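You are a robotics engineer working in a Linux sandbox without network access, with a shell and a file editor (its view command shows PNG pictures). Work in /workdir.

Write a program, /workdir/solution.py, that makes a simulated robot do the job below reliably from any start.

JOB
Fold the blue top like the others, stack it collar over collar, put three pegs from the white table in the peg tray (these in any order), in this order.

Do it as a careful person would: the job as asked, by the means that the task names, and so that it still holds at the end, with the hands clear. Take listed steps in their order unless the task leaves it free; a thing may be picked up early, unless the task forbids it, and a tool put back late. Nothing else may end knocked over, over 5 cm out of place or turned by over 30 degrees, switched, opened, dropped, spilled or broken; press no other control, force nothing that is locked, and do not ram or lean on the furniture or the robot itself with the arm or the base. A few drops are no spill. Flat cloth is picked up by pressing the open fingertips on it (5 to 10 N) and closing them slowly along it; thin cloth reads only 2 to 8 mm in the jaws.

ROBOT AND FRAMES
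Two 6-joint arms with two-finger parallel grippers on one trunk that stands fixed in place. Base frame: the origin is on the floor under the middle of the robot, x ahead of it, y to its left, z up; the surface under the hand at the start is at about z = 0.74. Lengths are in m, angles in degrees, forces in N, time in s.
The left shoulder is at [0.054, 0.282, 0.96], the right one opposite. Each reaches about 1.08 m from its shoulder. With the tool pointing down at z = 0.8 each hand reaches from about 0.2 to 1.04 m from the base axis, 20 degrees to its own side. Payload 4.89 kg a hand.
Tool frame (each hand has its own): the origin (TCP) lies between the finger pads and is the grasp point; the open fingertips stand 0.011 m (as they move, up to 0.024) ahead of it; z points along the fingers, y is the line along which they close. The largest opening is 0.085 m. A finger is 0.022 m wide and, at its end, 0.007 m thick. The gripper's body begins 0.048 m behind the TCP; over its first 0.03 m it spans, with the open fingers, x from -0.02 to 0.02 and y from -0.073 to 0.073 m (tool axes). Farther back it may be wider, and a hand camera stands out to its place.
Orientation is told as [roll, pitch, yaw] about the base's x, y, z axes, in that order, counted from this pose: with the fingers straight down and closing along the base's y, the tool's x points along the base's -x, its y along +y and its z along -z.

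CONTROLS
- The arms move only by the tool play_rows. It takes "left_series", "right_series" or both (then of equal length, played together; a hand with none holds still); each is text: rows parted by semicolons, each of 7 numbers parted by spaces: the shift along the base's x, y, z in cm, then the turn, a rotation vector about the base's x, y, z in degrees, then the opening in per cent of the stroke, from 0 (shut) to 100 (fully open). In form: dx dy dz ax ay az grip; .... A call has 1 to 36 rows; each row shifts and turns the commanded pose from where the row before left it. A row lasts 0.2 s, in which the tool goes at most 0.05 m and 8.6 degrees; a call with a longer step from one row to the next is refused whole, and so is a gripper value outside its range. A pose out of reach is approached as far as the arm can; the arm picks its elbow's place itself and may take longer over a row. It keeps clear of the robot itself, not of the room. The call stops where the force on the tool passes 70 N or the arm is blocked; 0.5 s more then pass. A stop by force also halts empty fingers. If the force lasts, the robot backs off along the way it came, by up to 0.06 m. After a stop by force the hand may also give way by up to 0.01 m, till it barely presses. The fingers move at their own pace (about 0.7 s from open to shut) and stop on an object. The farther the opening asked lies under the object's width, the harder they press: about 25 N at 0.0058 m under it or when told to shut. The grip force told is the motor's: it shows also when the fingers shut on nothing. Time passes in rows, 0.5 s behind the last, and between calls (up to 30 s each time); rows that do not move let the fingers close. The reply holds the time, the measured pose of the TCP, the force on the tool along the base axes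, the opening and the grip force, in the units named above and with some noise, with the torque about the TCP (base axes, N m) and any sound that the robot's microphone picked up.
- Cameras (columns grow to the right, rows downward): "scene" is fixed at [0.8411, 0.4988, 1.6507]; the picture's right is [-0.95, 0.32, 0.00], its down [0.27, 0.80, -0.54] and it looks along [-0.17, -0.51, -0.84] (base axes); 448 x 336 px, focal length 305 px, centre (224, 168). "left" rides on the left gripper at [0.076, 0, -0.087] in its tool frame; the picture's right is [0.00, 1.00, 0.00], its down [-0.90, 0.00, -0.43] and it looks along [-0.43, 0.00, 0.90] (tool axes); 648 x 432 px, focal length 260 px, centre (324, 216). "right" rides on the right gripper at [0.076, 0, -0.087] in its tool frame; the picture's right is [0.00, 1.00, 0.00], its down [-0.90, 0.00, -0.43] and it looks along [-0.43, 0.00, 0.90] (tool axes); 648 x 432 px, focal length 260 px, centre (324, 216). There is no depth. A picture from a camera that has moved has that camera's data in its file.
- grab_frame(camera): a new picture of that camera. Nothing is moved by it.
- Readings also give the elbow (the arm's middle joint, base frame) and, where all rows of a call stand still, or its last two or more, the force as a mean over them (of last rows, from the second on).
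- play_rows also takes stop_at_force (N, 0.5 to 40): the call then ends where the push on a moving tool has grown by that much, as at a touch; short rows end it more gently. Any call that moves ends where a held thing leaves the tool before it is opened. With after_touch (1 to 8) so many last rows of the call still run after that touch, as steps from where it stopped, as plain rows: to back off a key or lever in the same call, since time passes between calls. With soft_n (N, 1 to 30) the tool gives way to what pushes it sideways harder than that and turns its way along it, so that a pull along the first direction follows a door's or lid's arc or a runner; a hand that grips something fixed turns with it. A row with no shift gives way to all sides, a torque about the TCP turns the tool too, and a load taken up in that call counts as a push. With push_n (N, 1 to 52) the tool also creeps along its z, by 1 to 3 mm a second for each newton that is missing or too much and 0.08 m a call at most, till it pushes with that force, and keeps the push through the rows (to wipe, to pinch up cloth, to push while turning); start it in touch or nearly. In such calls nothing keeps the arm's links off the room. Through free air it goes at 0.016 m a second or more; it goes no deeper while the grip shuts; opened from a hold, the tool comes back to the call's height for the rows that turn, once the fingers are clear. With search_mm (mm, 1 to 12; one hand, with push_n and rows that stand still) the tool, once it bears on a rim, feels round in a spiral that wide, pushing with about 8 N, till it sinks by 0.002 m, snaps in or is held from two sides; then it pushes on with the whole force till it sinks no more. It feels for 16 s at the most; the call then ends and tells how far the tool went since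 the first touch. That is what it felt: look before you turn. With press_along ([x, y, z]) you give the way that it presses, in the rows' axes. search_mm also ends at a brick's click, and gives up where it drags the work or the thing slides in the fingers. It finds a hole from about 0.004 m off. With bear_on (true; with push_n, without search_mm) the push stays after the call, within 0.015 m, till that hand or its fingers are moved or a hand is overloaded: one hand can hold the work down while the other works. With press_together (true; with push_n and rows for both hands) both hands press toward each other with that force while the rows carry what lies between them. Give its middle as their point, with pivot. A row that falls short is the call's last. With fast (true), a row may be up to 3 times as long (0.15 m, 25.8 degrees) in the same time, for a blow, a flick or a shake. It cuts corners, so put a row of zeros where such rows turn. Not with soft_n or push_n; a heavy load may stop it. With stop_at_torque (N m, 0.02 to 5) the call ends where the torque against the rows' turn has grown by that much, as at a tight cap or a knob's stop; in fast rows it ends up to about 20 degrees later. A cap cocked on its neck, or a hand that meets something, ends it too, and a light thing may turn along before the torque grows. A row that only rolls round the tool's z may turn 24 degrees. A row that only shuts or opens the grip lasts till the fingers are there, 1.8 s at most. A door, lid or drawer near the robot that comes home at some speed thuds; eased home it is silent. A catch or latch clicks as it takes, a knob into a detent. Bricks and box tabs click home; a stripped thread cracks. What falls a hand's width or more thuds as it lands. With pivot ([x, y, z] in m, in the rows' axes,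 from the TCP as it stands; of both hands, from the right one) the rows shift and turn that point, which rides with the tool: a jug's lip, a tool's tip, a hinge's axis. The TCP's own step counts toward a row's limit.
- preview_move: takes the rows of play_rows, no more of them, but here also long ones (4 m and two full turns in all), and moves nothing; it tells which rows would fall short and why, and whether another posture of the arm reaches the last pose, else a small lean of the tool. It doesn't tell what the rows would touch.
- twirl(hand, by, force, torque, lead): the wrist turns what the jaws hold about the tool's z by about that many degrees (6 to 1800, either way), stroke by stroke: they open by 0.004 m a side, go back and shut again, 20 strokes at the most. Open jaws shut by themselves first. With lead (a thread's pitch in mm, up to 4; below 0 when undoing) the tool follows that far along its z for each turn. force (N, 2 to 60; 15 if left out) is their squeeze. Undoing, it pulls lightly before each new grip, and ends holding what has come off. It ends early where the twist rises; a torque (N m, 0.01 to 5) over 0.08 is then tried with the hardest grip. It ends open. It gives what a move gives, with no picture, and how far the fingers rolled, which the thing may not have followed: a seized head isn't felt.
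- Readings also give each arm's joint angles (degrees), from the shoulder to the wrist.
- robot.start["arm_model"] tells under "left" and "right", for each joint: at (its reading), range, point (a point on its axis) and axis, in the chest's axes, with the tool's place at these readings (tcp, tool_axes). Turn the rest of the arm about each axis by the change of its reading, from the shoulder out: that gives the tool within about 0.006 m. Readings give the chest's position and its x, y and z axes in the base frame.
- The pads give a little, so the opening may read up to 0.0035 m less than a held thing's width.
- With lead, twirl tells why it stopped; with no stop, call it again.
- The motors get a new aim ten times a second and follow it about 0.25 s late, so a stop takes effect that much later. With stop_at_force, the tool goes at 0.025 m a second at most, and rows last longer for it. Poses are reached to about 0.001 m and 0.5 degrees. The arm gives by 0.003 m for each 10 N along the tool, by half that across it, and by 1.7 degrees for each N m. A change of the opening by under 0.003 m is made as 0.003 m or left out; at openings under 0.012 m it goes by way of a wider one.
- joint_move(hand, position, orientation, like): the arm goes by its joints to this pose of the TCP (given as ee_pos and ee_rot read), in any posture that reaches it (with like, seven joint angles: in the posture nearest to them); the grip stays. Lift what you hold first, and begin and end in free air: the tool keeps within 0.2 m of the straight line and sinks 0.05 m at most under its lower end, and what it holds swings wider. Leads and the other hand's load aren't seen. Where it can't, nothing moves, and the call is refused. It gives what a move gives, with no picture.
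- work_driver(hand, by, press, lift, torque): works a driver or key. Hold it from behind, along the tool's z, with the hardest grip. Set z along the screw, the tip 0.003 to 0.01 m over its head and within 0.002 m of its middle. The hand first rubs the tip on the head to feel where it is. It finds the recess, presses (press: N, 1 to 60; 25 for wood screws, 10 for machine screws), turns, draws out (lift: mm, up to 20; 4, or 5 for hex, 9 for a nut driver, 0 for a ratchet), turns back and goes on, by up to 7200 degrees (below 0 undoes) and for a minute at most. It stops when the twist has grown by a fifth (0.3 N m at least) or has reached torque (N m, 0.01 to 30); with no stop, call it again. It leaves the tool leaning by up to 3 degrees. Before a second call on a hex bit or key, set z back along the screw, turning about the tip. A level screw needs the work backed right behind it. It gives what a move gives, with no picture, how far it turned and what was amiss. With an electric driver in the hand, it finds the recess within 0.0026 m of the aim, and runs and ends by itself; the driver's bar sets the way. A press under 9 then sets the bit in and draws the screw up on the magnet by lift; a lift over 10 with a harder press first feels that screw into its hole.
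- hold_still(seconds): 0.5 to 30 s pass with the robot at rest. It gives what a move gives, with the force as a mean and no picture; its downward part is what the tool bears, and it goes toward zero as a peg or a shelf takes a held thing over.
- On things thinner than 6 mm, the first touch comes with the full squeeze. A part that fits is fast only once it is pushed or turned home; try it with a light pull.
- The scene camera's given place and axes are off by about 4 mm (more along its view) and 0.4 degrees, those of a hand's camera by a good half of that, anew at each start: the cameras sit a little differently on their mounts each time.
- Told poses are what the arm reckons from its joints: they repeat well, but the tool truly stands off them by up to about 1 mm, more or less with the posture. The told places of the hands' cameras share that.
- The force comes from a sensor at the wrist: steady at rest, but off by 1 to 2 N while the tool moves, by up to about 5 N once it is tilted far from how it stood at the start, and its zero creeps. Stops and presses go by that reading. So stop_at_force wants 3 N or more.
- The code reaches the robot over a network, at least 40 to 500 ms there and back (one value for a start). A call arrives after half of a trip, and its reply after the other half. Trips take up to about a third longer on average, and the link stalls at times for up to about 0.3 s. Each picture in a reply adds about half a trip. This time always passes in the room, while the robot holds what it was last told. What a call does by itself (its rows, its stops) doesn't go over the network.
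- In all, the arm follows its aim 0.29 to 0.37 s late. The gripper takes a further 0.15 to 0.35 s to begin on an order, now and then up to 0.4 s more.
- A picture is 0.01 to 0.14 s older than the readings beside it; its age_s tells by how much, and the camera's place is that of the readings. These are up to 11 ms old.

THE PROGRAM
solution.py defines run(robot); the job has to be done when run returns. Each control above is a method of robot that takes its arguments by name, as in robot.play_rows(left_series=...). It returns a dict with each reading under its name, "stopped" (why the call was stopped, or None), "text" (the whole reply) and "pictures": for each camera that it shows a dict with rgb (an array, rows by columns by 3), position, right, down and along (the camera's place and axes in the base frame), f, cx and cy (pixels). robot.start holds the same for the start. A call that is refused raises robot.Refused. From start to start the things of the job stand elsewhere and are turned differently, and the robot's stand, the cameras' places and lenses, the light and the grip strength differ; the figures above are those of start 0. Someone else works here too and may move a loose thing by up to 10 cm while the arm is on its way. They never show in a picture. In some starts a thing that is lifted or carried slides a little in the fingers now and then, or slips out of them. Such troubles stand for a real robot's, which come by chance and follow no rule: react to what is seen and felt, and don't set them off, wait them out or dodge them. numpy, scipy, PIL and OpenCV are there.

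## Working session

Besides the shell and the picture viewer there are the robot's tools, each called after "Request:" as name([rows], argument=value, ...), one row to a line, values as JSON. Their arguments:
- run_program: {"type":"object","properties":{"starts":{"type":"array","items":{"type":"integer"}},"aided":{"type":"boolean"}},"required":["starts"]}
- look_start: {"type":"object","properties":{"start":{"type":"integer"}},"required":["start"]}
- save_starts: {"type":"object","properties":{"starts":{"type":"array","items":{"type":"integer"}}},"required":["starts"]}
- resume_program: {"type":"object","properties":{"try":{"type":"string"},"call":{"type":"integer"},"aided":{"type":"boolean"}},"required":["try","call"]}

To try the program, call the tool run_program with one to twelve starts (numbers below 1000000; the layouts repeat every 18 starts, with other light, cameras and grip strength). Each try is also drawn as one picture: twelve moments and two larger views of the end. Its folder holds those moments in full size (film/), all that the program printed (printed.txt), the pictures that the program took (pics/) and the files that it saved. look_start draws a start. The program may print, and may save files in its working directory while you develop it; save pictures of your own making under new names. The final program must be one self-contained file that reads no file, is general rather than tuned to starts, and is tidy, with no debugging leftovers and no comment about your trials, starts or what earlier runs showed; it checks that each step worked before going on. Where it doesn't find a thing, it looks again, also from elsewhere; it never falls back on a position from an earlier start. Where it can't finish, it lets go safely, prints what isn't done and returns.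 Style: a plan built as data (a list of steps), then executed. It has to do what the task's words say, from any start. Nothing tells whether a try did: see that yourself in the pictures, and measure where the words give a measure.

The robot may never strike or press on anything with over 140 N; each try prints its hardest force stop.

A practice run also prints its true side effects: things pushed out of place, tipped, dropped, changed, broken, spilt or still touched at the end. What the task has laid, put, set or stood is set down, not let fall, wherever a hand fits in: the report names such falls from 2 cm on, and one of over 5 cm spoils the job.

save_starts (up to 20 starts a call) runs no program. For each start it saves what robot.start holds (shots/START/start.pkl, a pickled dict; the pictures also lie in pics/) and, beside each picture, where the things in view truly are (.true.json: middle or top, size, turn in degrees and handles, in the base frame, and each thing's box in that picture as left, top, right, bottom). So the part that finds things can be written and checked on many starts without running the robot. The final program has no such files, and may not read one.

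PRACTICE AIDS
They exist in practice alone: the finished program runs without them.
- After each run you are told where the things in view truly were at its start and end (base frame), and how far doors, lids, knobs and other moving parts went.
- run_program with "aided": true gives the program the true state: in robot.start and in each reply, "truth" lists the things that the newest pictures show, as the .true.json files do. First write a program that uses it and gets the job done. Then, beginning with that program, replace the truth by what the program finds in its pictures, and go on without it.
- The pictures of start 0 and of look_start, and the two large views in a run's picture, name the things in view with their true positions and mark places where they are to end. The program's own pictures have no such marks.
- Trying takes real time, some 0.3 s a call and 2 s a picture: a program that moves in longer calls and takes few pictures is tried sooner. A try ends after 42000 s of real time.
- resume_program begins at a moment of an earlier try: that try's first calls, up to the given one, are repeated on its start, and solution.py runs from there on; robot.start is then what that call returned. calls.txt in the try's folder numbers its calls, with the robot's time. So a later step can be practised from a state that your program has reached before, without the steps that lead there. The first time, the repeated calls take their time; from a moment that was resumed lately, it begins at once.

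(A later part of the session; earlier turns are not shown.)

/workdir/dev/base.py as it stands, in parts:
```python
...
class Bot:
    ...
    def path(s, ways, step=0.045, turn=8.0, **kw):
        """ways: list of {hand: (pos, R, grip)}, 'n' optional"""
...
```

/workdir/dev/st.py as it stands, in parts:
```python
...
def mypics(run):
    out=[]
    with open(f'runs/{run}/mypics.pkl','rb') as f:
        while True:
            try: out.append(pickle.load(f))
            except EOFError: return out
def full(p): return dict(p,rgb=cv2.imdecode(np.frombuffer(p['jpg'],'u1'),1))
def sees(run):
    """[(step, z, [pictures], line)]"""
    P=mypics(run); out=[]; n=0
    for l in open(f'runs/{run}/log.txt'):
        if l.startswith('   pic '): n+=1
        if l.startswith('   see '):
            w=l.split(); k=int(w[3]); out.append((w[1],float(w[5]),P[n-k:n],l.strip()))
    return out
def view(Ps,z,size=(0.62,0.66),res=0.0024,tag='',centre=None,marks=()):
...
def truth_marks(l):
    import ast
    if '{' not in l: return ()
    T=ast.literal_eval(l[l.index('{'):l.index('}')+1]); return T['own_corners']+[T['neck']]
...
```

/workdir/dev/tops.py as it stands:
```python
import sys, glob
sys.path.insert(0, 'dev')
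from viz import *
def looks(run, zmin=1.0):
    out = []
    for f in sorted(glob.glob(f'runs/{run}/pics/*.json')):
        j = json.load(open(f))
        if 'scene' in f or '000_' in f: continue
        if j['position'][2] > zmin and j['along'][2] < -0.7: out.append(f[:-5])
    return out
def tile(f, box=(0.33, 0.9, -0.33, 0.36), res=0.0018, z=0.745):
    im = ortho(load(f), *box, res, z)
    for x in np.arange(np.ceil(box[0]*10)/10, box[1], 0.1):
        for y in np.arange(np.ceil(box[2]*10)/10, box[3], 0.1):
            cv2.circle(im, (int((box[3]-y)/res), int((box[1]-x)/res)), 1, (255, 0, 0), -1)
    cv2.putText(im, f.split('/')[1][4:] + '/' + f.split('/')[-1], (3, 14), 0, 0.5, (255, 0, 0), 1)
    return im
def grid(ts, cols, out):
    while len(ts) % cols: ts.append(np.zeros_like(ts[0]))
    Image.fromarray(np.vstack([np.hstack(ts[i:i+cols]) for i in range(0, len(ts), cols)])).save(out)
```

Request:
run_program(starts=[288,293,299,338,305,290,294,295,297,291,301,304], aided=true)

```text
start 288: the program ran to its end; ended at 476 s after 158 calls; force stops 0; side effects: pj top is still touched; picture: runs/021_start288/film.png
truly, at the start (base frame, m): blue pyjama top middle [0.898, 0.334, 0.771], its own corners (two of the hem, then the upper outer ends) [[0.822, 0.246, 0.746], [0.936, 0.314, 0.746], [0.906, 0.325, 0.75], [0.801, 0.316, 0.745]], the middle of its top edge [0.928, 0.396, 0.748], 22% lying open; peg middle [0.658, -0.399, 0.748], turned -128.0 degrees; pot top [0.789, -0.216, 0.744], turned 38.0 degrees; peg middle [0.926, -0.133, 0.748], turned -178.0 degrees; peg middle [0.768, -0.041, 0.748], turned -19.0 degrees; peg tray middle [0.789, -0.216, 0.76], turned 38.0 degrees; folded pyjama top middle [0.879, -0.497, 0.771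], turned -92.0 degrees; folded pyjama top middle [0.877, -0.507, 0.75], turned -94.0 degrees
truly, at the end (base frame, m): blue pyjama top middle [0.756, 0.058, 0.766], its own corners (two of the hem, then the upper outer ends) [[0.819, -0.005, 0.742], [0.806, 0.198, 0.775], [0.808, -0.041, 0.749], [0.789, -0.056, 0.742]], the middle of its top edge [0.764, -0.068, 0.757], 26% lying open; peg middle [0.668, -0.504, 0.748], turned -129.0 degrees; pot top [0.673, -0.345, 0.744], turned 38.0 degrees; peg middle [0.662, -0.605, 0.748], turned -20.0 degrees; wash basket middle [0.9, 0.429, 0.767], turned 0.0 degrees; peg tray middle [0.673, -0.345, 0.76], turned 38.0 degrees; folded pyjama top middle [0.879, -0.497, 0.771], turned -92.0 degrees; folded pyjama top middle [0.877, -0.507, 0.75], turned -94.0 degrees
Beginning the top anew: forced wrongL.
Beginning the top anew: the left hand does not hold its sleeve.
Beginning the top anew: forced any.
Beginning the top anew: the left hand does not hold its sleeve.
Beginning the top anew: the left hand does not hold its sleeve.
Beginning the top anew: the left hand does not hold its sleeve.

start 293: the program ran to its end; ended at 482 s after 144 calls; force stops 0; side effects: pj top is still touched; picture: runs/021_start293/film.png
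truly, at the start (base frame, m): blue pyjama top middle [0.743, 0.411, 0.771], its own corners (two of the hem, then the upper outer ends) [[0.686, 0.309, 0.746], [0.785, 0.398, 0.746], [0.753, 0.403, 0.75], [0.652, 0.373, 0.745]], the middle of its top edge [0.761, 0.477, 0.748], 22% lying open; peg middle [0.617, -0.015, 0.748], turned -107.0 degrees; pot top [0.752, -0.551, 0.744], turned -118.0 degrees; peg middle [0.607, -0.279, 0.748], turned -89.0 degrees; peg middle [0.721, -0.06, 0.748], turned -121.0 degrees; wash basket middle [0.743, 0.41, 0.767], turned -3.0 degrees
truly, at the end (base frame, m): blue pyjama top middle [0.72, 0.18, 0.769], its own corners (two of the hem, then the upper outer ends) [[0.801, -0.035, 0.755], [0.726, 0.167, 0.743], [0.771, 0.384, 0.815], [0.725, 0.038, 0.745]], the middle of its top edge [0.679, 0.269, 0.742], 27% lying open; peg middle [0.719, -0.274, 0.748], turned -108.0 degrees; peg middle [0.723, -0.366, 0.748], turned -121.0 degrees; peg middle [0.607, -0.279, 0.748], turned -89.0 degrees; wash basket middle [0.742, 0.543, 0.767], turned 0.0 degrees; folded pyjama top middle [0.948, -0.205, 0.771], turned -88.0 degrees; folded pyjama top middle [0.946, -0.212, 0.75], turned -91.0 degrees
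Beginning the top anew: forced any.
Beginning the top anew: the left hand does not hold its sleeve.
Beginning the top anew: the left hand does not hold its sleeve.
Beginning the top anew: the left hand does not hold its sleeve.
Beginning the top anew: the left hand does not hold its sleeve.

start 299: the program ran to its end; ended at 506 s after 159 calls; force stops 0; side effects: none; picture: runs/021_start299/film.png
truly, at the start (base frame, m): blue pyjama top middle [0.814, 0.394, 0.771], its own corners (two of the hem, then the upper outer ends) [[0.741, 0.303, 0.746], [0.853, 0.376, 0.746], [0.823, 0.385, 0.75], [0.718, 0.372, 0.745]], the middle of its top edge [0.841, 0.457, 0.748], 21% lying open; peg middle [0.908, -0.103, 0.748], turned 92.0 degrees; pot top [0.74, -0.529, 0.744], turned -50.0 degrees; peg middle [0.703, -0.193, 0.748], turned -171.0 degrees; peg middle [0.765, -0.001, 0.748], turned -163.0 degrees; wash basket middle [0.814, 0.394, 0.767], turned -12.0 degrees
truly, at the end (base frame, m): blue pyjama top middle [0.706, 0.034, 0.747], its own corners (two of the hem, then the upper outer ends) [[0.807, -0.042, 0.752], [0.586, -0.225, 0.724], [0.87, -0.085, 0.741], [0.622, 0.259, 0.757]], the middle of its top edge [0.821, 0.176, 0.742], 61% lying open; peg middle [0.682, -0.367, 0.748], turned -172.0 degrees; pot top [0.74, -0.529, 0.744], turned -50.0 degrees; peg middle [0.876, -0.493, 0.748], turned -165.0 degrees; peg middle [0.859, -0.605, 0.748], turned 92.0 degrees; wash basket middle [0.813, 0.512, 0.767], turned 0.0 degrees
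Beginning the top anew: forced right.
Beginning the top anew: the left hand does not hold its sleeve.
Beginning the top anew: forced any.
Beginning the top anew: the left hand does not hold its sleeve.
Beginning the top anew: the left hand does not hold its sleeve.
Beginning the top anew: the left hand does not hold its sleeve.
Beginning the top anew: the left hand does not hold its sleeve.
Beginning the top anew: the left hand does not hold its sleeve.

start 338: the program ran to its end; ended at 472 s after 135 calls; force stops 0; side effects: pj top is still touched; picture: runs/021_start338/film.png
truly, at the start (base frame, m): blue pyjama top middle [0.979, 0.385, 0.771], its own corners (two of the hem, then the upper outer ends) [[0.901, 0.298, 0.746], [1.017, 0.363, 0.746], [0.987, 0.375, 0.75], [0.882, 0.368, 0.745]], the middle of its top edge [1.01, 0.446, 0.748], 21% lying open; peg middle [0.713, -0.041, 0.748], turned 119.0 degrees; pot top [0.739, -0.497, 0.744], turned -74.0 degrees; peg middle [0.872, -0.043, 0.748], turned -69.0 degrees; peg middle [0.717, -0.367, 0.748], turned 134.0 degrees
truly, at the end (base frame, m): blue pyjama top middle [0.839, 0.068, 0.79], its own corners (two of the hem, then the upper outer ends) [[0.807, 0.145, 0.761], [0.879, 0.186, 0.742], [0.777, 0.238, 0.754], [0.833, -0.12, 0.979]], the middle of its top edge [0.819, 0.017, 0.755], 31% lying open; peg middle [0.704, -0.269, 0.748], turned 118.0 degrees; pot top [0.739, -0.497, 0.744], turned -74.0 degrees; peg middle [0.867, -0.459, 0.748], turned -68.0 degrees; peg middle [0.717, -0.367, 0.748], turned 134.0 degrees; folded pyjama top middle [0.973, -0.248, 0.771], turned -82.0 degrees; folded pyjama top middle [0.975, -0.251, 0.75], turned -85.0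 degrees; wash basket middle [0.977, 0.503, 0.767], turned 0.0 degrees
Beginning the top anew: forced wrongR.
Beginning the top anew: the left hand does not hold its sleeve.
Beginning the top anew: forced any.
Beginning the top anew: the left hand does not hold its sleeve.
Beginning the top anew: the left hand does not hold its sleeve.

start 305: the program ran to its end; ended at 373 s after 177 calls; force stops 0; side effects: pj top on the floor; picture: runs/021_start305/film.png
truly, at the start (base frame, m): blue pyjama top middle [0.833, 0.54, 0.771], its own corners (two of the hem, then the upper outer ends) [[0.794, 0.43, 0.746], [0.876, 0.535, 0.746], [0.844, 0.535, 0.75], [0.749, 0.487, 0.745]], the middle of its top edge [0.838, 0.608, 0.748], 21% lying open; peg middle [0.728, 0.061, 0.748], turned -14.0 degrees; pot top [0.74, -0.513, 0.744], turned -165.0 degrees; peg middle [0.652, -0.237, 0.748], turned 137.0 degrees; peg middle [0.732, -0.098, 0.748], turned 104.0 degrees
truly, at the end (base frame, m): blue pyjama top middle [0.55, 0.359, 0.027], its own corners (two of the hem, then the upper outer ends) [[0.602, 0.23, 0.01], [0.566, 0.316, 0.002], [0.511, 0.433, 0.001], [0.617, 0.48, 0.004]], the middle of its top edge [0.477, 0.343, 0.002], 19% lying open; peg middle [0.712, -0.518, 0.752], turned 12.0 degrees; pot top [0.74, -0.513, 0.744], turned -165.0 degrees; peg middle [0.771, -0.501, 0.752], turned -167.0 degrees; peg middle [0.741, -0.509, 0.752], turned 14.0 degrees
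Beginning the top anew: forced any.
Beginning the top anew: the blue top is not in view.
Not done: take the top by its cuffs if they show (the blue top is not in view)
Not done: take the top by a corner (not begun)
Not done: take the opposite corner (not begun)
Not done: take both sleeves (not begun)
Not done: lay the top face down (not begun)
Not done: lay the top out flat (not begun)
Not done: fold the sides in (not begun)
Not done: fold the sleeves in (not begun)
Not done: tuck in the bulges (not begun)
Not done: draw the shoulders onto the table (not begun)
Not done: fold the top in half (not begun)
Not done: check that it is folded like the others (not begun)
Not done: stack it on the pile (not begun)
Not done: square it up with the pile (not begun)
Not done: put the basket back (the blue top is not in view)

start 290: the program ran to its end; ended at 483 s after 130 calls; force stops 1, the hardest at 70 N; side effects: pj top is still touched; picture: runs/021_start290/film.png
truly, at the start (base frame, m): blue pyjama top middle [0.521, 0.725, 0.771], its own corners (two of the hem, then the upper outer ends) [[0.494, 0.612, 0.746], [0.565, 0.725, 0.746], [0.533, 0.721, 0.75], [0.444, 0.664, 0.745]], the middle of its top edge [0.519, 0.794, 0.748], 22% lying open; peg middle [0.259, -0.065, 0.748], turned 15.0 degrees; pot top [0.54, -0.272, 0.744], turned 23.0 degrees; peg middle [0.279, 0.137, 0.748], turned -161.0 degrees; peg middle [0.394, 0.375, 0.748], turned 95.0 degrees; folded pyjama top middle [0.553, 0.031, 0.771], turned -85.0 degrees; folded pyjama top middle [0.555, 0.026, 0.75], turned -87.0 degrees; wash basket middle [0.522, 0.725, 0.767], turned 13.0 degrees
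truly, at the end (base frame, m): blue pyjama top middle [0.51, 0.432, 0.759], its own corners (two of the hem, then the upper outer ends) [[0.486, 0.63, 0.802], [0.405, 0.422, 0.742], [0.581, 0.234, 0.755], [0.468, 0.471, 0.741]], the middle of its top edge [0.505, 0.282, 0.764], 32% lying open; peg middle [0.362, -0.132, 0.748], turned 95.0 degrees; peg middle [0.279, 0.137, 0.748], turned -161.0 degrees; peg middle [0.259, -0.065, 0.748], turned 15.0 degrees; folded pyjama top middle [0.553, 0.031, 0.771], turned -85.0 degrees; folded pyjama top middle [0.555, 0.026, 0.75], turned -87.0 degrees; wash basket middle [0.521, 0.855, 0.767], turned 0.0 degrees
Beginning the top anew: forced wrongL.
Beginning the top anew: the left hand does not hold its sleeve.
Beginning the top anew: forced any.
Beginning the top anew: the second sleeve does not show.
Beginning the top anew: the left hand does not hold its sleeve.

start 294: the program ran to its end; ended at 441 s after 134 calls; force stops 0; side effects: pj top is still touched; picture: runs/021_start294/film.png
truly, at the start (base frame, m): blue pyjama top middle [0.552, 0.636, 0.771], its own corners (two of the hem, then the upper outer ends) [[0.5, 0.531, 0.746], [0.594, 0.626, 0.746], [0.562, 0.629, 0.75], [0.462, 0.593, 0.745]], the middle of its top edge [0.565, 0.703, 0.748], 21% lying open; peg middle [0.449, 0.308, 0.748], turned 75.0 degrees; pot top [0.37, -0.282, 0.744], turned 114.0 degrees; peg middle [0.303, 0.14, 0.748], turned 165.0 degrees; peg middle [0.32, 0.259, 0.748], turned 38.0 degrees; folded pyjama top middle [0.495, 0.033, 0.771], turned -86.0 degrees; folded pyjama top middle [0.495, 0.027, 0.75], turned -89.0 degrees; wash basket middle [0.552, 0.635, 0.767], turned 1.0 degrees
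truly, at the end (base frame, m): blue pyjama top middle [0.509, 0.55, 0.764], its own corners (two of the hem, then the upper outer ends) [[0.556, 0.39, 0.751], [0.574, 0.519, 0.761], [0.456, 0.573, 0.786], [0.545, 0.41, 0.741]], the middle of its top edge [0.437, 0.509, 0.772], 25% lying open; peg middle [0.452, -0.162, 0.748], turned 37.0 degrees; pot top [0.37, -0.282, 0.744], turned 114.0 degrees; peg middle [0.555, -0.158, 0.748], turned 75.0 degrees; peg middle [0.302, 0.14, 0.748], turned 166.0 degrees; wash basket middle [0.552, 0.855, 0.767], turned 0.0 degrees; folded pyjama top middle [0.495, 0.033, 0.771], turned -86.0 degrees; folded pyjama top middle [0.495, 0.027, 0.75], turned -89.0 degrees
Beginning the top anew: forced any.
Beginning the top anew: the left hand does not hold its sleeve.
Beginning the top anew: the left hand does not hold its sleeve.
Beginning the top anew: the left hand does not hold its sleeve.
Beginning the top anew: the left hand does not hold its sleeve.

start 295: the program ran to its end; ended at 492 s after 156 calls; force stops 0; side effects: none; picture: runs/021_start295/film.png
truly, at the start (base frame, m): blue pyjama top middle [0.502, 0.694, 0.771], its own corners (two of the hem, then the upper outer ends) [[0.426, 0.605, 0.746], [0.541, 0.673, 0.746], [0.511, 0.684, 0.75], [0.405, 0.674, 0.745]], the middle of its top edge [0.531, 0.755, 0.748], 21% lying open; peg middle [0.527, 0.183, 0.748], turned 17.0 degrees; peg middle [0.272, 0.159, 0.748], turned 85.0 degrees; peg middle [0.394, 0.252, 0.748], turned -29.0 degrees; wash basket middle [0.502, 0.693, 0.767], turned -14.0 degrees; folded pyjama top middle [0.516, -0.089, 0.771], turned -98.0 degrees; folded pyjama top middle [0.513, -0.104, 0.75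], turned -101.0 degrees
truly, at the end (base frame, m): blue pyjama top middle [0.468, 0.454, 0.751], its own corners (two of the hem, then the upper outer ends) [[0.3, 0.479, 0.764], [0.4, 0.214, 0.749], [0.621, 0.417, 0.741], [0.357, 0.56, 0.741]], the middle of its top edge [0.546, 0.605, 0.747], 60% lying open; peg middle [0.706, -0.201, 0.748], turned 17.0 degrees; wash basket middle [0.503, 0.759, 0.767], turned -1.0 degrees
Beginning the top anew: forced right.
Beginning the top anew: the left hand does not hold its sleeve.
Beginning the top anew: forced any.
Beginning the top anew: the left hand does not hold its sleeve.
Beginning the top anew: the left hand does not hold its sleeve.
Beginning the top anew: the second sleeve does not show.
Beginning the top anew: the second sleeve does not show.

start 297: the program ran to its end; ended at 484 s after 144 calls; force stops 0; side effects: none; picture: runs/021_start297/film.png
truly, at the start (base frame, m): blue pyjama top middle [0.712, 0.567, 0.771], its own corners (two of the hem, then the upper outer ends) [[0.661, 0.462, 0.746], [0.754, 0.557, 0.746], [0.722, 0.56, 0.75], [0.622, 0.524, 0.745]], the middle of its top edge [0.725, 0.634, 0.748], 21% lying open; peg middle [0.705, 0.059, 0.748], turned 73.0 degrees; pot top [0.609, -0.334, 0.744], turned -36.0 degrees; peg middle [0.564, 0.212, 0.748], turned 22.0 degrees; peg middle [0.457, 0.118, 0.748], turned -88.0 degrees; folded pyjama top middle [0.57, -0.097, 0.771], turned -95.0 degrees; folded pyjama top middle [0.567, -0.109, 0.75], turned -97.0 degrees; wash basket middle [0.712, 0.566, 0.767], turned 1.0 degrees; peg tray middle [0.609, -0.334, 0.76], turned -36.0 degrees
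truly, at the end (base frame, m): blue pyjama top middle [0.516, 0.309, 0.745], its own corners (two of the hem, then the upper outer ends) [[0.744, 0.475, 0.75], [0.732, 0.152, 0.745], [0.381, 0.072, 0.75], [0.387, 0.555, 0.745]], the middle of its top edge [0.51, 0.308, 0.746], 71% lying open; peg middle [0.48, -0.281, 0.748], turned -87.0 degrees; pot top [0.609, -0.334, 0.744], turned -36.0 degrees; peg middle [0.788, -0.128, 0.748], turned 22.0 degrees; peg middle [0.757, -0.235, 0.748], turned 73.0 degrees; folded pyjama top middle [0.57, -0.097, 0.771], turned -95.0 degrees
Beginning the top anew: forced from the folded sides.
Beginning the top anew: the left hand does not hold its sleeve.
Beginning the top anew: the left hand does not hold its sleeve.
Beginning the top anew: forced any.

start 291: the program ran to its end; ended at 495 s after 146 calls; force stops 0; side effects: pj top is still touched; picture: runs/021_start291/film.png
truly, at the start (base frame, m): blue pyjama top middle [0.483, 0.48, 0.771], its own corners (two of the hem, then the upper outer ends) [[0.413, 0.386, 0.746], [0.523, 0.462, 0.746], [0.492, 0.471, 0.75], [0.387, 0.455, 0.745]], the middle of its top edge [0.509, 0.543, 0.748], 21% lying open; peg middle [0.358, 0.174, 0.748], turned 46.0 degrees; peg middle [0.501, 0.058, 0.748], turned -64.0 degrees; peg middle [0.328, -0.486, 0.748], turned 47.0 degrees; folded pyjama top middle [0.569, -0.218, 0.771], turned -77.0 degrees; wash basket middle [0.483, 0.479, 0.767], turned -10.0 degrees; folded pyjama top middle [0.572, -0.219, 0.75], turned -80.0 degrees
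truly, at the end (base frame, m): blue pyjama top middle [0.458, 0.252, 0.764], its own corners (two of the hem, then the upper outer ends) [[0.547, 0.33, 0.744], [0.354, 0.169, 0.745], [0.398, 0.134, 0.741], [0.57, 0.28, 0.741]], the middle of its top edge [0.526, 0.171, 0.755], 28% lying open; peg middle [0.443, -0.428, 0.748], turned 47.0 degrees; pot top [0.333, -0.322, 0.744], turned 81.0 degrees; peg middle [0.548, -0.413, 0.748], turned -65.0 degrees; peg middle [0.328, -0.486, 0.748], turned 47.0 degrees; wash basket middle [0.482, 0.61, 0.767], turned 0.0 degrees; folded pyjama top middle [0.569, -0.218, 0.771], turned -77.0 degrees; folded pyjama top middle [0.572, -0.219, 0.75], turned -80.0 degrees; peg tray middle [0.333, -0.322, 0.76], turned 81.0 degrees
Beginning the top anew: forced wrongR.
Beginning the top anew: the left hand does not hold its sleeve.
Beginning the top anew: forced any.
Beginning the top anew: the left hand does not hold its sleeve.
Beginning the top anew: the left hand does not hold its sleeve.
Beginning the top anew: stopped in row 14 (left hand): the held thing left the tool; the commanded pose is now the measured one.

start 301: the program ran to its end; ended at 493 s after 164 calls; force stops 0; side effects: pj top is still touched; picture: runs/021_start301/film.png
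truly, at the start (base frame, m): blue pyjama top middle [0.669, 0.686, 0.771], its own corners (two of the hem, then the upper outer ends) [[0.658, 0.57, 0.746], [0.712, 0.692, 0.746], [0.681, 0.684, 0.75], [0.601, 0.614, 0.745]], the middle of its top edge [0.657, 0.754, 0.748], 21% lying open; peg middle [0.43, 0.381, 0.748], turned 39.0 degrees; pot top [0.521, -0.231, 0.744], turned -65.0 degrees; peg middle [0.666, 0.375, 0.748], turned 20.0 degrees; peg middle [0.582, 0.387, 0.748], turned 20.0 degrees; wash basket middle [0.669, 0.686, 0.767], turned 22.0 degrees
truly, at the end (base frame, m): blue pyjama top middle [0.554, 0.464, 0.77], its own corners (two of the hem, then the upper outer ends) [[0.64, 0.427, 0.741], [0.602, 0.371, 0.744], [0.548, 0.417, 0.741], [0.597, 0.513, 0.786]], the middle of its top edge [0.532, 0.521, 0.747], 26% lying open; peg middle [0.468, 0.038, 0.748], turned 39.0 degrees; pot top [0.521, -0.231, 0.744], turned -65.0 degrees; peg middle [0.454, -0.068, 0.748], turned 20.0 degrees; peg middle [0.646, -0.186, 0.748], turned 20.0 degrees; wash basket middle [0.669, 0.808, 0.767], turned 1.0 degrees; folded pyjama top middle [0.692, 0.007, 0.771], turned -107.0 degrees; folded pyjama top middle [0.687, -0.002, 0.75], turned -109.0 degrees
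Beginning the top anew: forced any.
Beginning the top anew: the left hand does not hold its sleeve.
Beginning the top anew: the left hand does not hold its sleeve.
Beginning the top anew: the left hand does not hold its sleeve.
Beginning the top anew: the hem does not lie open.
Beginning the top anew: stopped in row 13 (left hand): the held thing left the tool; the commanded pose is now the measured one.

start 304: the program ran to its end; ended at 435 s after 190 calls; force stops 0; side effects: pj top on the floor; picture: runs/021_start304/film.png
truly, at the start (base frame, m): blue pyjama top middle [0.612, 0.435, 0.771], its own corners (two of the hem, then the upper outer ends) [[0.577, 0.324, 0.746], [0.655, 0.432, 0.746], [0.623, 0.43, 0.75], [0.53, 0.379, 0.745]], the middle of its top edge [0.615, 0.503, 0.748], 21% lying open; peg middle [0.618, -0.074, 0.748], turned -71.0 degrees; pot top [0.782, -0.466, 0.744], turned 14.0 degrees; peg middle [0.482, -0.07, 0.748], turned -141.0 degrees; peg middle [0.501, -0.29, 0.748], turned -12.0 degrees; folded pyjama top middle [0.744, -0.254, 0.771], turned -83.0 degrees; folded pyjama top middle [0.747, -0.258, 0.75], turned -85.0 degrees; wash basket middle [0.612, 0.435, 0.767], turned 9.0 degrees; peg tray middle [0.782, -0.466, 0.76], turned 14.0 degrees
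truly, at the end (base frame, m): blue pyjama top middle [0.372, 0.277, 0.032], its own corners (two of the hem, then the upper outer ends) [[0.387, 0.345, 0.002], [0.392, 0.262, 0.002], [0.295, 0.177, 0.006], [0.327, 0.346, 0.001]], the middle of its top edge [0.388, 0.313, 0.1], 16% lying open; peg middle [0.752, -0.474, 0.752], turned -163.0 degrees; pot top [0.78, -0.466, 0.744], turned 15.0 degrees; peg middle [0.8, -0.456, 0.752], turned -167.0 degrees; peg middle [0.774, -0.454, 0.77], turned -165.0 degrees; folded pyjama top middle [0.744, -0.254, 0.771], turned -83.0 degrees; folded pyjama top middle [0.747, -0.258, 0.75], turned -85.0 degrees; wash basket middle [0.613, 0.53, 0.767], turned 1.0 degrees
Beginning the top anew: forced any.
Beginning the top anew: the left hand does not hold its sleeve.
Beginning the top anew: the blue top is not in view.
Not done: take the top by its cuffs if they show (the blue top is not in view)
Not done: take the top by a corner (not begun)
Not done: take the opposite corner (not begun)
Not done: take both sleeves (not begun)
Not done: lay the top face down (not begun)
Not done: lay the top out flat (not begun)
Not done: fold the sides in (not begun)
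Not done: fold the sleeves in (not begun)
Not done: tuck in the bulges (not begun)
Not done: draw the shoulders onto the table (not begun)
Not done: fold the top in half (not begun)
Not done: check that it is folded like the others (not begun)
Not done: stack it on the pile (not begun)
Not done: square it up with the pile (not begun)
Not done: put the basket back (the blue top is not in view)
```

```bash
cd /workdir; md5sum solution.py; for d in runs/021_start*; do echo "== ${d#runs/021_} $(grep -h '^LAYOUT' $d/log.txt | cut -c1-9)"; grep -E '^(FAILED|DONE (take_sleeves|lay_by)|   note (cuffs|forced)|LATE|Trace)' $d/log.txt | sed 's/   note //; s/the left hand does not hold its sleeve/noL/' | cut -c1-90 | tr '\n' ';'; echo; done
```

```text
9976adbe9c46d6da5df7a76e4148f02b  solution.py
== start288 LAYOUT 0 
cuffs {'left': [0.588, 0.25], 'right': [0.984, -0.122]};DONE take_sleeves  None;DONE lay_by_sleeves  None;forced wrongL [0.606, 0.248] [0.618, -0.246];FAILED take_sleeves noL;cuffs {'left': [0.936, -0.118], 'right': [0.596, 0.254]};cuffs {'left': [0.58, 0.252], 'right': [0.952, -0.096]};DONE take_sleeves  None;DONE lay_by_sleeves  None;forced any [0.582, 0.226] [0.606, -0.24];FAILED take_sleeves noL;cuffs {};FAILED take_sleeves noL;cuffs {'left': [0.842, -0.1]};FAILED take_sleeves noL;cuffs {};LATE;
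== start290 LAYOUT 2 
FAILED take_corner the left hand lost its hold;cuffs {'right': [0.668, 0.364]};DONE take_sleeves  None;DONE lay_by_sleeves  None;forced wrongL [0.332, 0.626] [0.302, 0.22];FAILED take_sleeves noL;cuffs {'left': [0.708, 0.308], 'right': [0.34, 0.648]};cuffs {'left': [0.326, 0.658], 'right': [0.71, 0.292]};DONE take_sleeves  None;DONE lay_by_sleeves  None;forced any [0.344, 0.664] [0.3, 0.162];cuffs {};FAILED take_sleeves the second sleeve does not show;cuffs {};FAILED take_sleeves noL;cuffs {'right': [0.354, 0.718]};LATE;
== start291 LAYOUT 3 
FAILED take_corner the left hand lost its hold;cuffs {'left': [0.39, 0.402], 'right': [0.722, 0.05]};DONE take_sleeves  None;DONE lay_by_sleeves  None;forced wrongR [0.342, 0.406] [0.342, -0.082];FAILED take_sleeves noL;cuffs {'left': [0.326, -0.086], 'right': [0.71, 0.276]};cuffs {'left': [0.392, 0.412], 'right': [0.672, 0.022]};DONE take_sleeves  None;DONE lay_by_sleeves  None;forced any [0.35, 0.408] [0.334, -0.082];FAILED take_sleeves noL;cuffs {'left': [0.322, -0.082], 'right': [0.594, 0.344]};FAILED take_sleeves noL;cuffs {};FAILED take_sleeves stopped in row 14 (left hand): the held thing left the tool; the comma;cuffs {};LATE;
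== start293 LAYOUT 5 
cuffs {'left': [0.532, 0.366], 'right': [0.922, -0.002]};DONE take_sleeves  None;DONE lay_by_sleeves  None;forced any [0.538, 0.376] [0.532, -0.136];FAILED take_sleeves noL;cuffs {};FAILED take_sleeves noL;cuffs {};FAILED take_sleeves noL;cuffs {};FAILED take_sleeves noL;cuffs {};FAILED take_corner the cloth does not come up in the fingers;LATE;
== start294 LAYOUT 6 
cuffs {'left': [0.326, 0.672], 'right': [0.716, 0.334]};DONE take_sleeves  None;DONE lay_by_sleeves  None;forced any [0.314, 0.676] [0.34, 0.176];FAILED take_sleeves noL;cuffs {};FAILED take_sleeves noL;cuffs {};FAILED take_sleeves noL;cuffs {};FAILED take_sleeves noL;cuffs {};LATE;
== start295 LAYOUT 7 
cuffs {'right': [0.674, 0.244]};DONE take_sleeves  None;DONE lay_by_sleeves  None;forced right [0.366, 0.544] [0.33, 0.104];cuffs {'left': [0.712, 0.448], 'right': [0.334, 0.074]};FAILED take_sleeves noL;cuffs {'left': [0.714, 0.448], 'right': [0.334, 0.076]};DONE take_sleeves  None;DONE lay_by_sleeves  None;forced any [0.342, 0.566] [0.34, 0.074];FAILED take_sleeves noL;cuffs {'right': [0.332, 0.134]};FAILED take_sleeves noL;cuffs {};cuffs {'right': [0.276, 0.262]};FAILED take_sleeves the second sleeve does not show;cuffs {'right': [0.278, 0.254]};cuffs {};FAILED take_sleeves the second sleeve does not show;LATE;
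== start297 LAYOUT 9 
cuffs {'left': [0.358, 0.542], 'right': [0.732, 0.188]};DONE take_sleeves  None;DONE lay_by_sleeves  None;DONE lay_by_hem  ([0.387, 0.365], -21.4);cuffs {};FAILED take_sleeves noL;cuffs {};FAILED take_sleeves noL;cuffs {'left': [0.726, 0.212], 'right': [0.35, 0.568]};cuffs {'left': [0.358, 0.548], 'right': [0.724, 0.158]};DONE take_sleeves  ([0.387, 0.365], -21.4);DONE lay_by_sleeves  ([0.387, 0.365], -21.4);LATE;
== start299 LAYOUT 11
cuffs {'left': [0.588, 0.272], 'right': [0.972, -0.094]};DONE take_sleeves  None;DONE lay_by_sleeves  None;forced right [0.614, 0.27] [0.612, -0.222];cuffs {'left': [0.956, 0.152], 'right': [0.584, -0.216]};FAILED take_sleeves noL;cuffs {'left': [0.956, 0.148], 'right': [0.582, -0.214]};DONE take_sleeves  None;DONE lay_by_sleeves  None;forced any [0.624, 0.262] [0.622, -0.23];FAILED take_sleeves noL;cuffs {'left': [0.622, -0.218], 'right': [0.862, 0.236]};FAILED take_sleeves noL;cuffs {'left': [0.896, -0.128], 'right': [0.598, 0.266]};FAILED take_sleeves noL;cuffs {'left': [0.906, -0.1], 'right': [0.604, 0.28]};FAILED take_sleeves noL;cuffs {'left': [0.936, -0.1], 'right': [0.586, 0.262]};FAILED take_sleeves noL;LATE;
== start301 LAYOUT 13
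FAILED park_pegs the fingers missed the peg;cuffs {'left': [0.338, 0.612], 'right': [0.724, 0.252]};DONE take_sleeves  None;DONE lay_by_sleeves  None;forced any [0.36, 0.612] [0.37, 0.122];FAILED take_sleeves noL;cuffs {'left': [0.334, 0.124], 'right': [0.692, 0.504]};FAILED take_sleeves noL;cuffs {'left': [0.692, 0.264], 'right': [0.32, 0.59]};FAILED take_sleeves noL;cuffs {};cuffs {};DONE take_sleeves  None;DONE lay_by_sleeves the hem does not lie open None;cuffs {};FAILED take_sleeves stopped in row 13 (left hand): the held thing left the tool; the comma;cuffs {};LATE;
== start304 LAYOUT 16
FAILED take_corner the left hand lost its hold;cuffs {'left': [0.458, 0.32], 'right': [0.74, -0.068]};DONE take_sleeves  None;DONE lay_by_sleeves  None;forced any [0.42, 0.324] [0.398, -0.166];FAILED take_sleeves noL;cuffs {};FAILED take_sleeves the blue top is not in view;FAILED take_cuffs the blue top is not in view;FAILED take_cuffs the blue top is not in view;FAILED put_back the blue top is not in view;FAILED put_back the blue top is not in view;FAILED put_back the blue top is not in view;
== start305 LAYOUT 17
cuffs {'left': [0.538, 0.4], 'right': [0.922, 0.034]};DONE take_sleeves  None;DONE lay_by_sleeves  None;forced any [0.554, 0.398] [0.574, -0.094];FAILED take_sleeves the blue top is not in view;FAILED take_cuffs the blue top is not in view;FAILED take_cuffs the blue top is not in view;FAILED put_back the blue top is not in view;FAILED put_back the blue top is not in view;FAILED put_back the blue top is not in view;FAILED fill_tray the fingers missed the peg;
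== start338 LAYOUT 14
cuffs {'left': [0.646, 0.332], 'right': [1.008, -0.05]};DONE take_sleeves  None;DONE lay_by_sleeves  None;forced wrongR [0.638, 0.34] [0.648, -0.16];FAILED take_sleeves noL;cuffs {'left': [0.634, -0.152], 'right': [1.01, 0.198]};cuffs {'left': [0.642, 0.322], 'right': [1.014, 0.002]};DONE take_sleeves  None;DONE lay_by_sleeves  None;forced any [0.654, 0.31] [0.65, -0.146];FAILED take_sleeves noL;cuffs {};FAILED take_sleeves noL;cuffs {};LATE;
```

```bash
cd /workdir; cat > dev/rv.py <<'E'
"""rv.py run starts [first]: recovery sequences, one row per attempt -> /tmp/a.png"""
import sys; sys.path.insert(0,'/workdir/dev')
from st import *
run=sys.argv[1]; ts=[]
for s in sys.argv[2].split(','):
    L=[x for x in sees(f'{run}_start{s}') if x[0] in('take_cuffs','take_corner','take_opposite_corner','take_sleeves') and not (x[0]=='take_corner' and x[1]>0.77)]
    rows=[]
    for x in L:
        if x[0]=='take_cuffs' or not rows: rows.append({})
        rows[-1][x[0]]=x
    for k,r in list(enumerate(rows))[int(sys.argv[3]) if len(sys.argv)>3 else 1:]:
        if len(r)<2: continue
        for t in('take_cuffs','take_corner','take_opposite_corner','take_sleeves'):
            ts.append(cv2.resize(view(r[t][2],r[t][1],(0.7,0.7),0.003,f'{s}.{k} {t[5:]}',marks=truth_marks(r[t][3])),(233,233)) if t in r else np.zeros((233,233,3),'u1'))
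grid(ts,8,'/tmp/a.png')
E
python3 dev/rv.py 021 293,294,304,305,338,297
```

```text
(no output)
```

View /tmp/a.png

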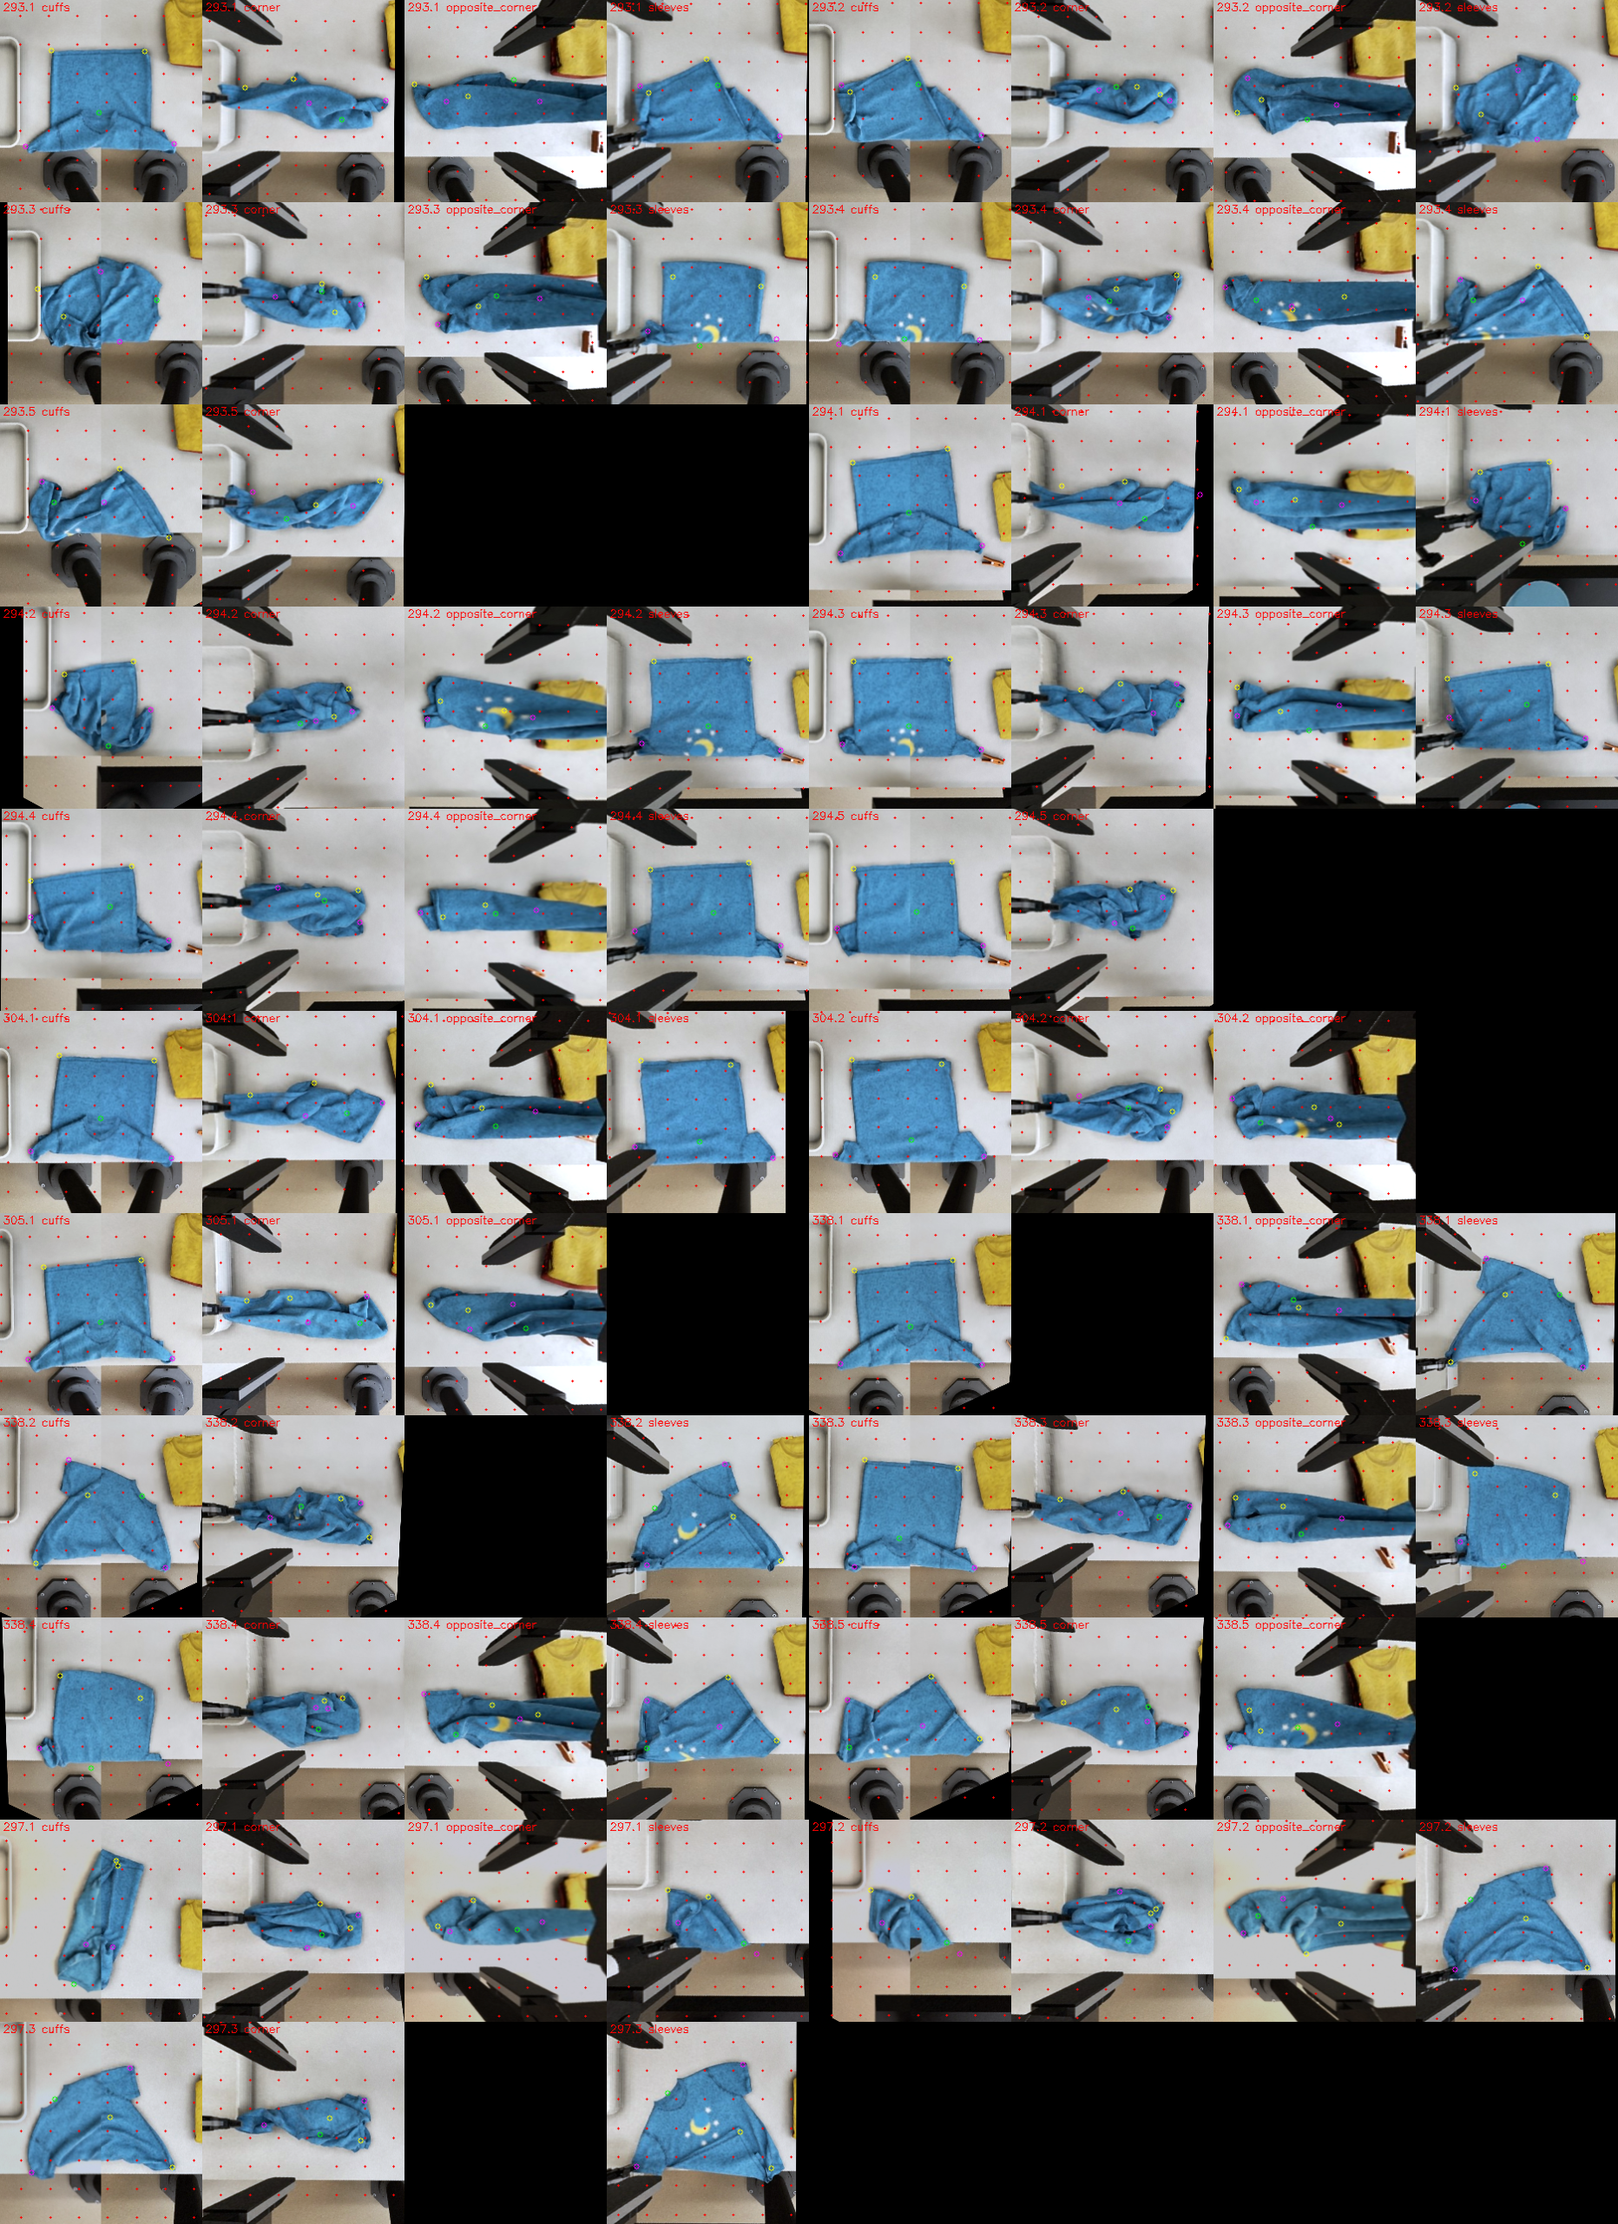

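```bash
cd /workdir; for s in 304 305; do awk '/^STEP take_opposite_corner/{b=""} {b=b"\n"$0} /FAILED take_sleeves the blue/{print b; f=1} f&&n++<4&&n>1{print} ' runs/021_start$s/log.txt | cut -c1-250; done; python3 - <<'E'
import sys; sys.path.insert(0,'/workdir/dev')
from st import *
ts=[]
for s in (304,305):
    P=mypics(f'021_start{s}'); k=max(i for i,p in enumerate(P) if p['step']=='take_sleeves')
    for p in P[k-3:k+1]:
        im=full(p)['rgb'].copy(); cv2.putText(im,f"{s} {p['step']}",(3,14),0,0.6,(255,0,0),1); ts.append(cv2.resize(im,(432,288)))
grid(ts,4,'/tmp/b.png')
E
python3 dev/rv.py 021 288,290,291,295,299,301 2
```

```text
STEP take_opposite_corner
   mv t=263.5 wall=6604 | r [0.586, -0.118, 0.976, -35.0, 0.0, 0.0] F[-0.5, -0.1, -0.2] w0.0029 | l [0.586, 0.232, 1.02, -90.0, 0.0, 0.0] F[-0.2, 0.4, 0.2] w0.0851 
   pic 30 left take_opposite_corner
   see take_opposite_corner n 1 z 0.745 area 0.087 marks 45 whole False {'centre': [0.581, 0.018, 0.79], 'corners': [[0.626, -0.13, 0.851], [0.643, 0.247, 0.749], [0.507, 0.207, 0.749], [0.545, -0.14, 0.919]], 'own_corners': [[0.542, -0.129, 0.92], [
   mv t=272.2 wall=6943 | l [0.525, 0.182, 0.754, 66.0, 0.0, 0.0] F[0.0, 0.2, 0.0] w0.0035 
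DONE take_opposite_corner  None
STEP take_sleeves
   mv t=279.0 wall=7146 | l [0.411, 0.31, 0.756, 0.0, 0.0, 0.0] F[0.6, -4.4, 0.3] w0.0035 | r [0.411, -0.146, 0.756, 0.0, 0.0, 0.0] F[-0.7, 4.4, 0.2] w0.0033 
   mv t=283.8 wall=7327 | r [0.641, -0.008, 1.13, 90.0, 0.0, 0.0] F[-1.0, -0.5, 0.0] w0.0851 
   pic 31 right take_sleeves
FAILED take_sleeves the blue top is not in view
   mv t=285.2 wall=7375 | l [0.411, 0.31, 0.748, 0.0, 0.0, 0.0] F[-0.3, 0.5, 1.2] w0.0035 
   mv t=288.2 wall=7461 | l [0.411, 0.31, 0.95, 0.0, 0.0, 0.0] F[-0.5, 0.7, -0.1] w0.0400 | r [0.641, -0.008, 1.13, 90.0, 0.0, 0.0] F[-0.9, -0.5, -0.2] w0.0851 
STEP take_cuffs

STEP take_opposite_corner
   mv t=179.8 wall=4377 | r [0.738, -0.052, 0.976, -35.0, 0.0, 0.0] F[0.0, -0.1, -0.5] w0.0029 | l [0.738, 0.298, 1.02, -90.0, 0.0, 0.0] F[-0.8, 0.7, -0.3] w0.0851 
   pic 24 left take_opposite_corner
   see take_opposite_corner n 1 z 0.745 area 0.079 marks 0 whole False {'centre': [0.733, 0.084, 0.8], 'corners': [[0.815, 0.289, 0.744], [0.756, 0.31, 0.758], [0.67, -0.052, 0.912], [0.794, -0.044, 0.84]], 'own_corners': [[0.763, 0.291, 0.742], [0.7
   mv t=187.6 wall=4681 | l [0.717, 0.219, 0.754, 64.0, 0.0, 0.0] F[-0.4, 0.6, -0.6] w0.0040 
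DONE take_opposite_corner  None
STEP take_sleeves
   mv t=194.3 wall=4934 | l [0.563, 0.376, 0.756, 0.0, 0.0, 0.0] F[0.7, -8.3, -0.6] w0.0036 | r [0.563, -0.08, 0.756, 0.0, 0.0, 0.0] F[-1.0, 8.6, 0.3] w0.0029 
   mv t=200.6 wall=5155 | r [0.702, 0.017, 1.13, 90.0, 0.0, 0.0] F[-1.1, -1.1, -0.8] w0.0851 
   pic 25 right take_sleeves
FAILED take_sleeves the blue top is not in view
   mv t=202.0 wall=5201 | l [0.563, 0.376, 0.748, 0.0, 0.0, 0.0] F[-0.6, 0.6, -0.1] w0.0032 
   mv t=205.2 wall=5307 | l [0.563, 0.376, 0.95, 0.0, 0.0, 0.0] F[0.1, 0.5, -0.7] w0.0405 | r [0.702, 0.017, 1.13, 90.0, 0.0, 0.0] F[-0.8, -0.6, -1.3] w0.0851 
STEP take_cuffs
```

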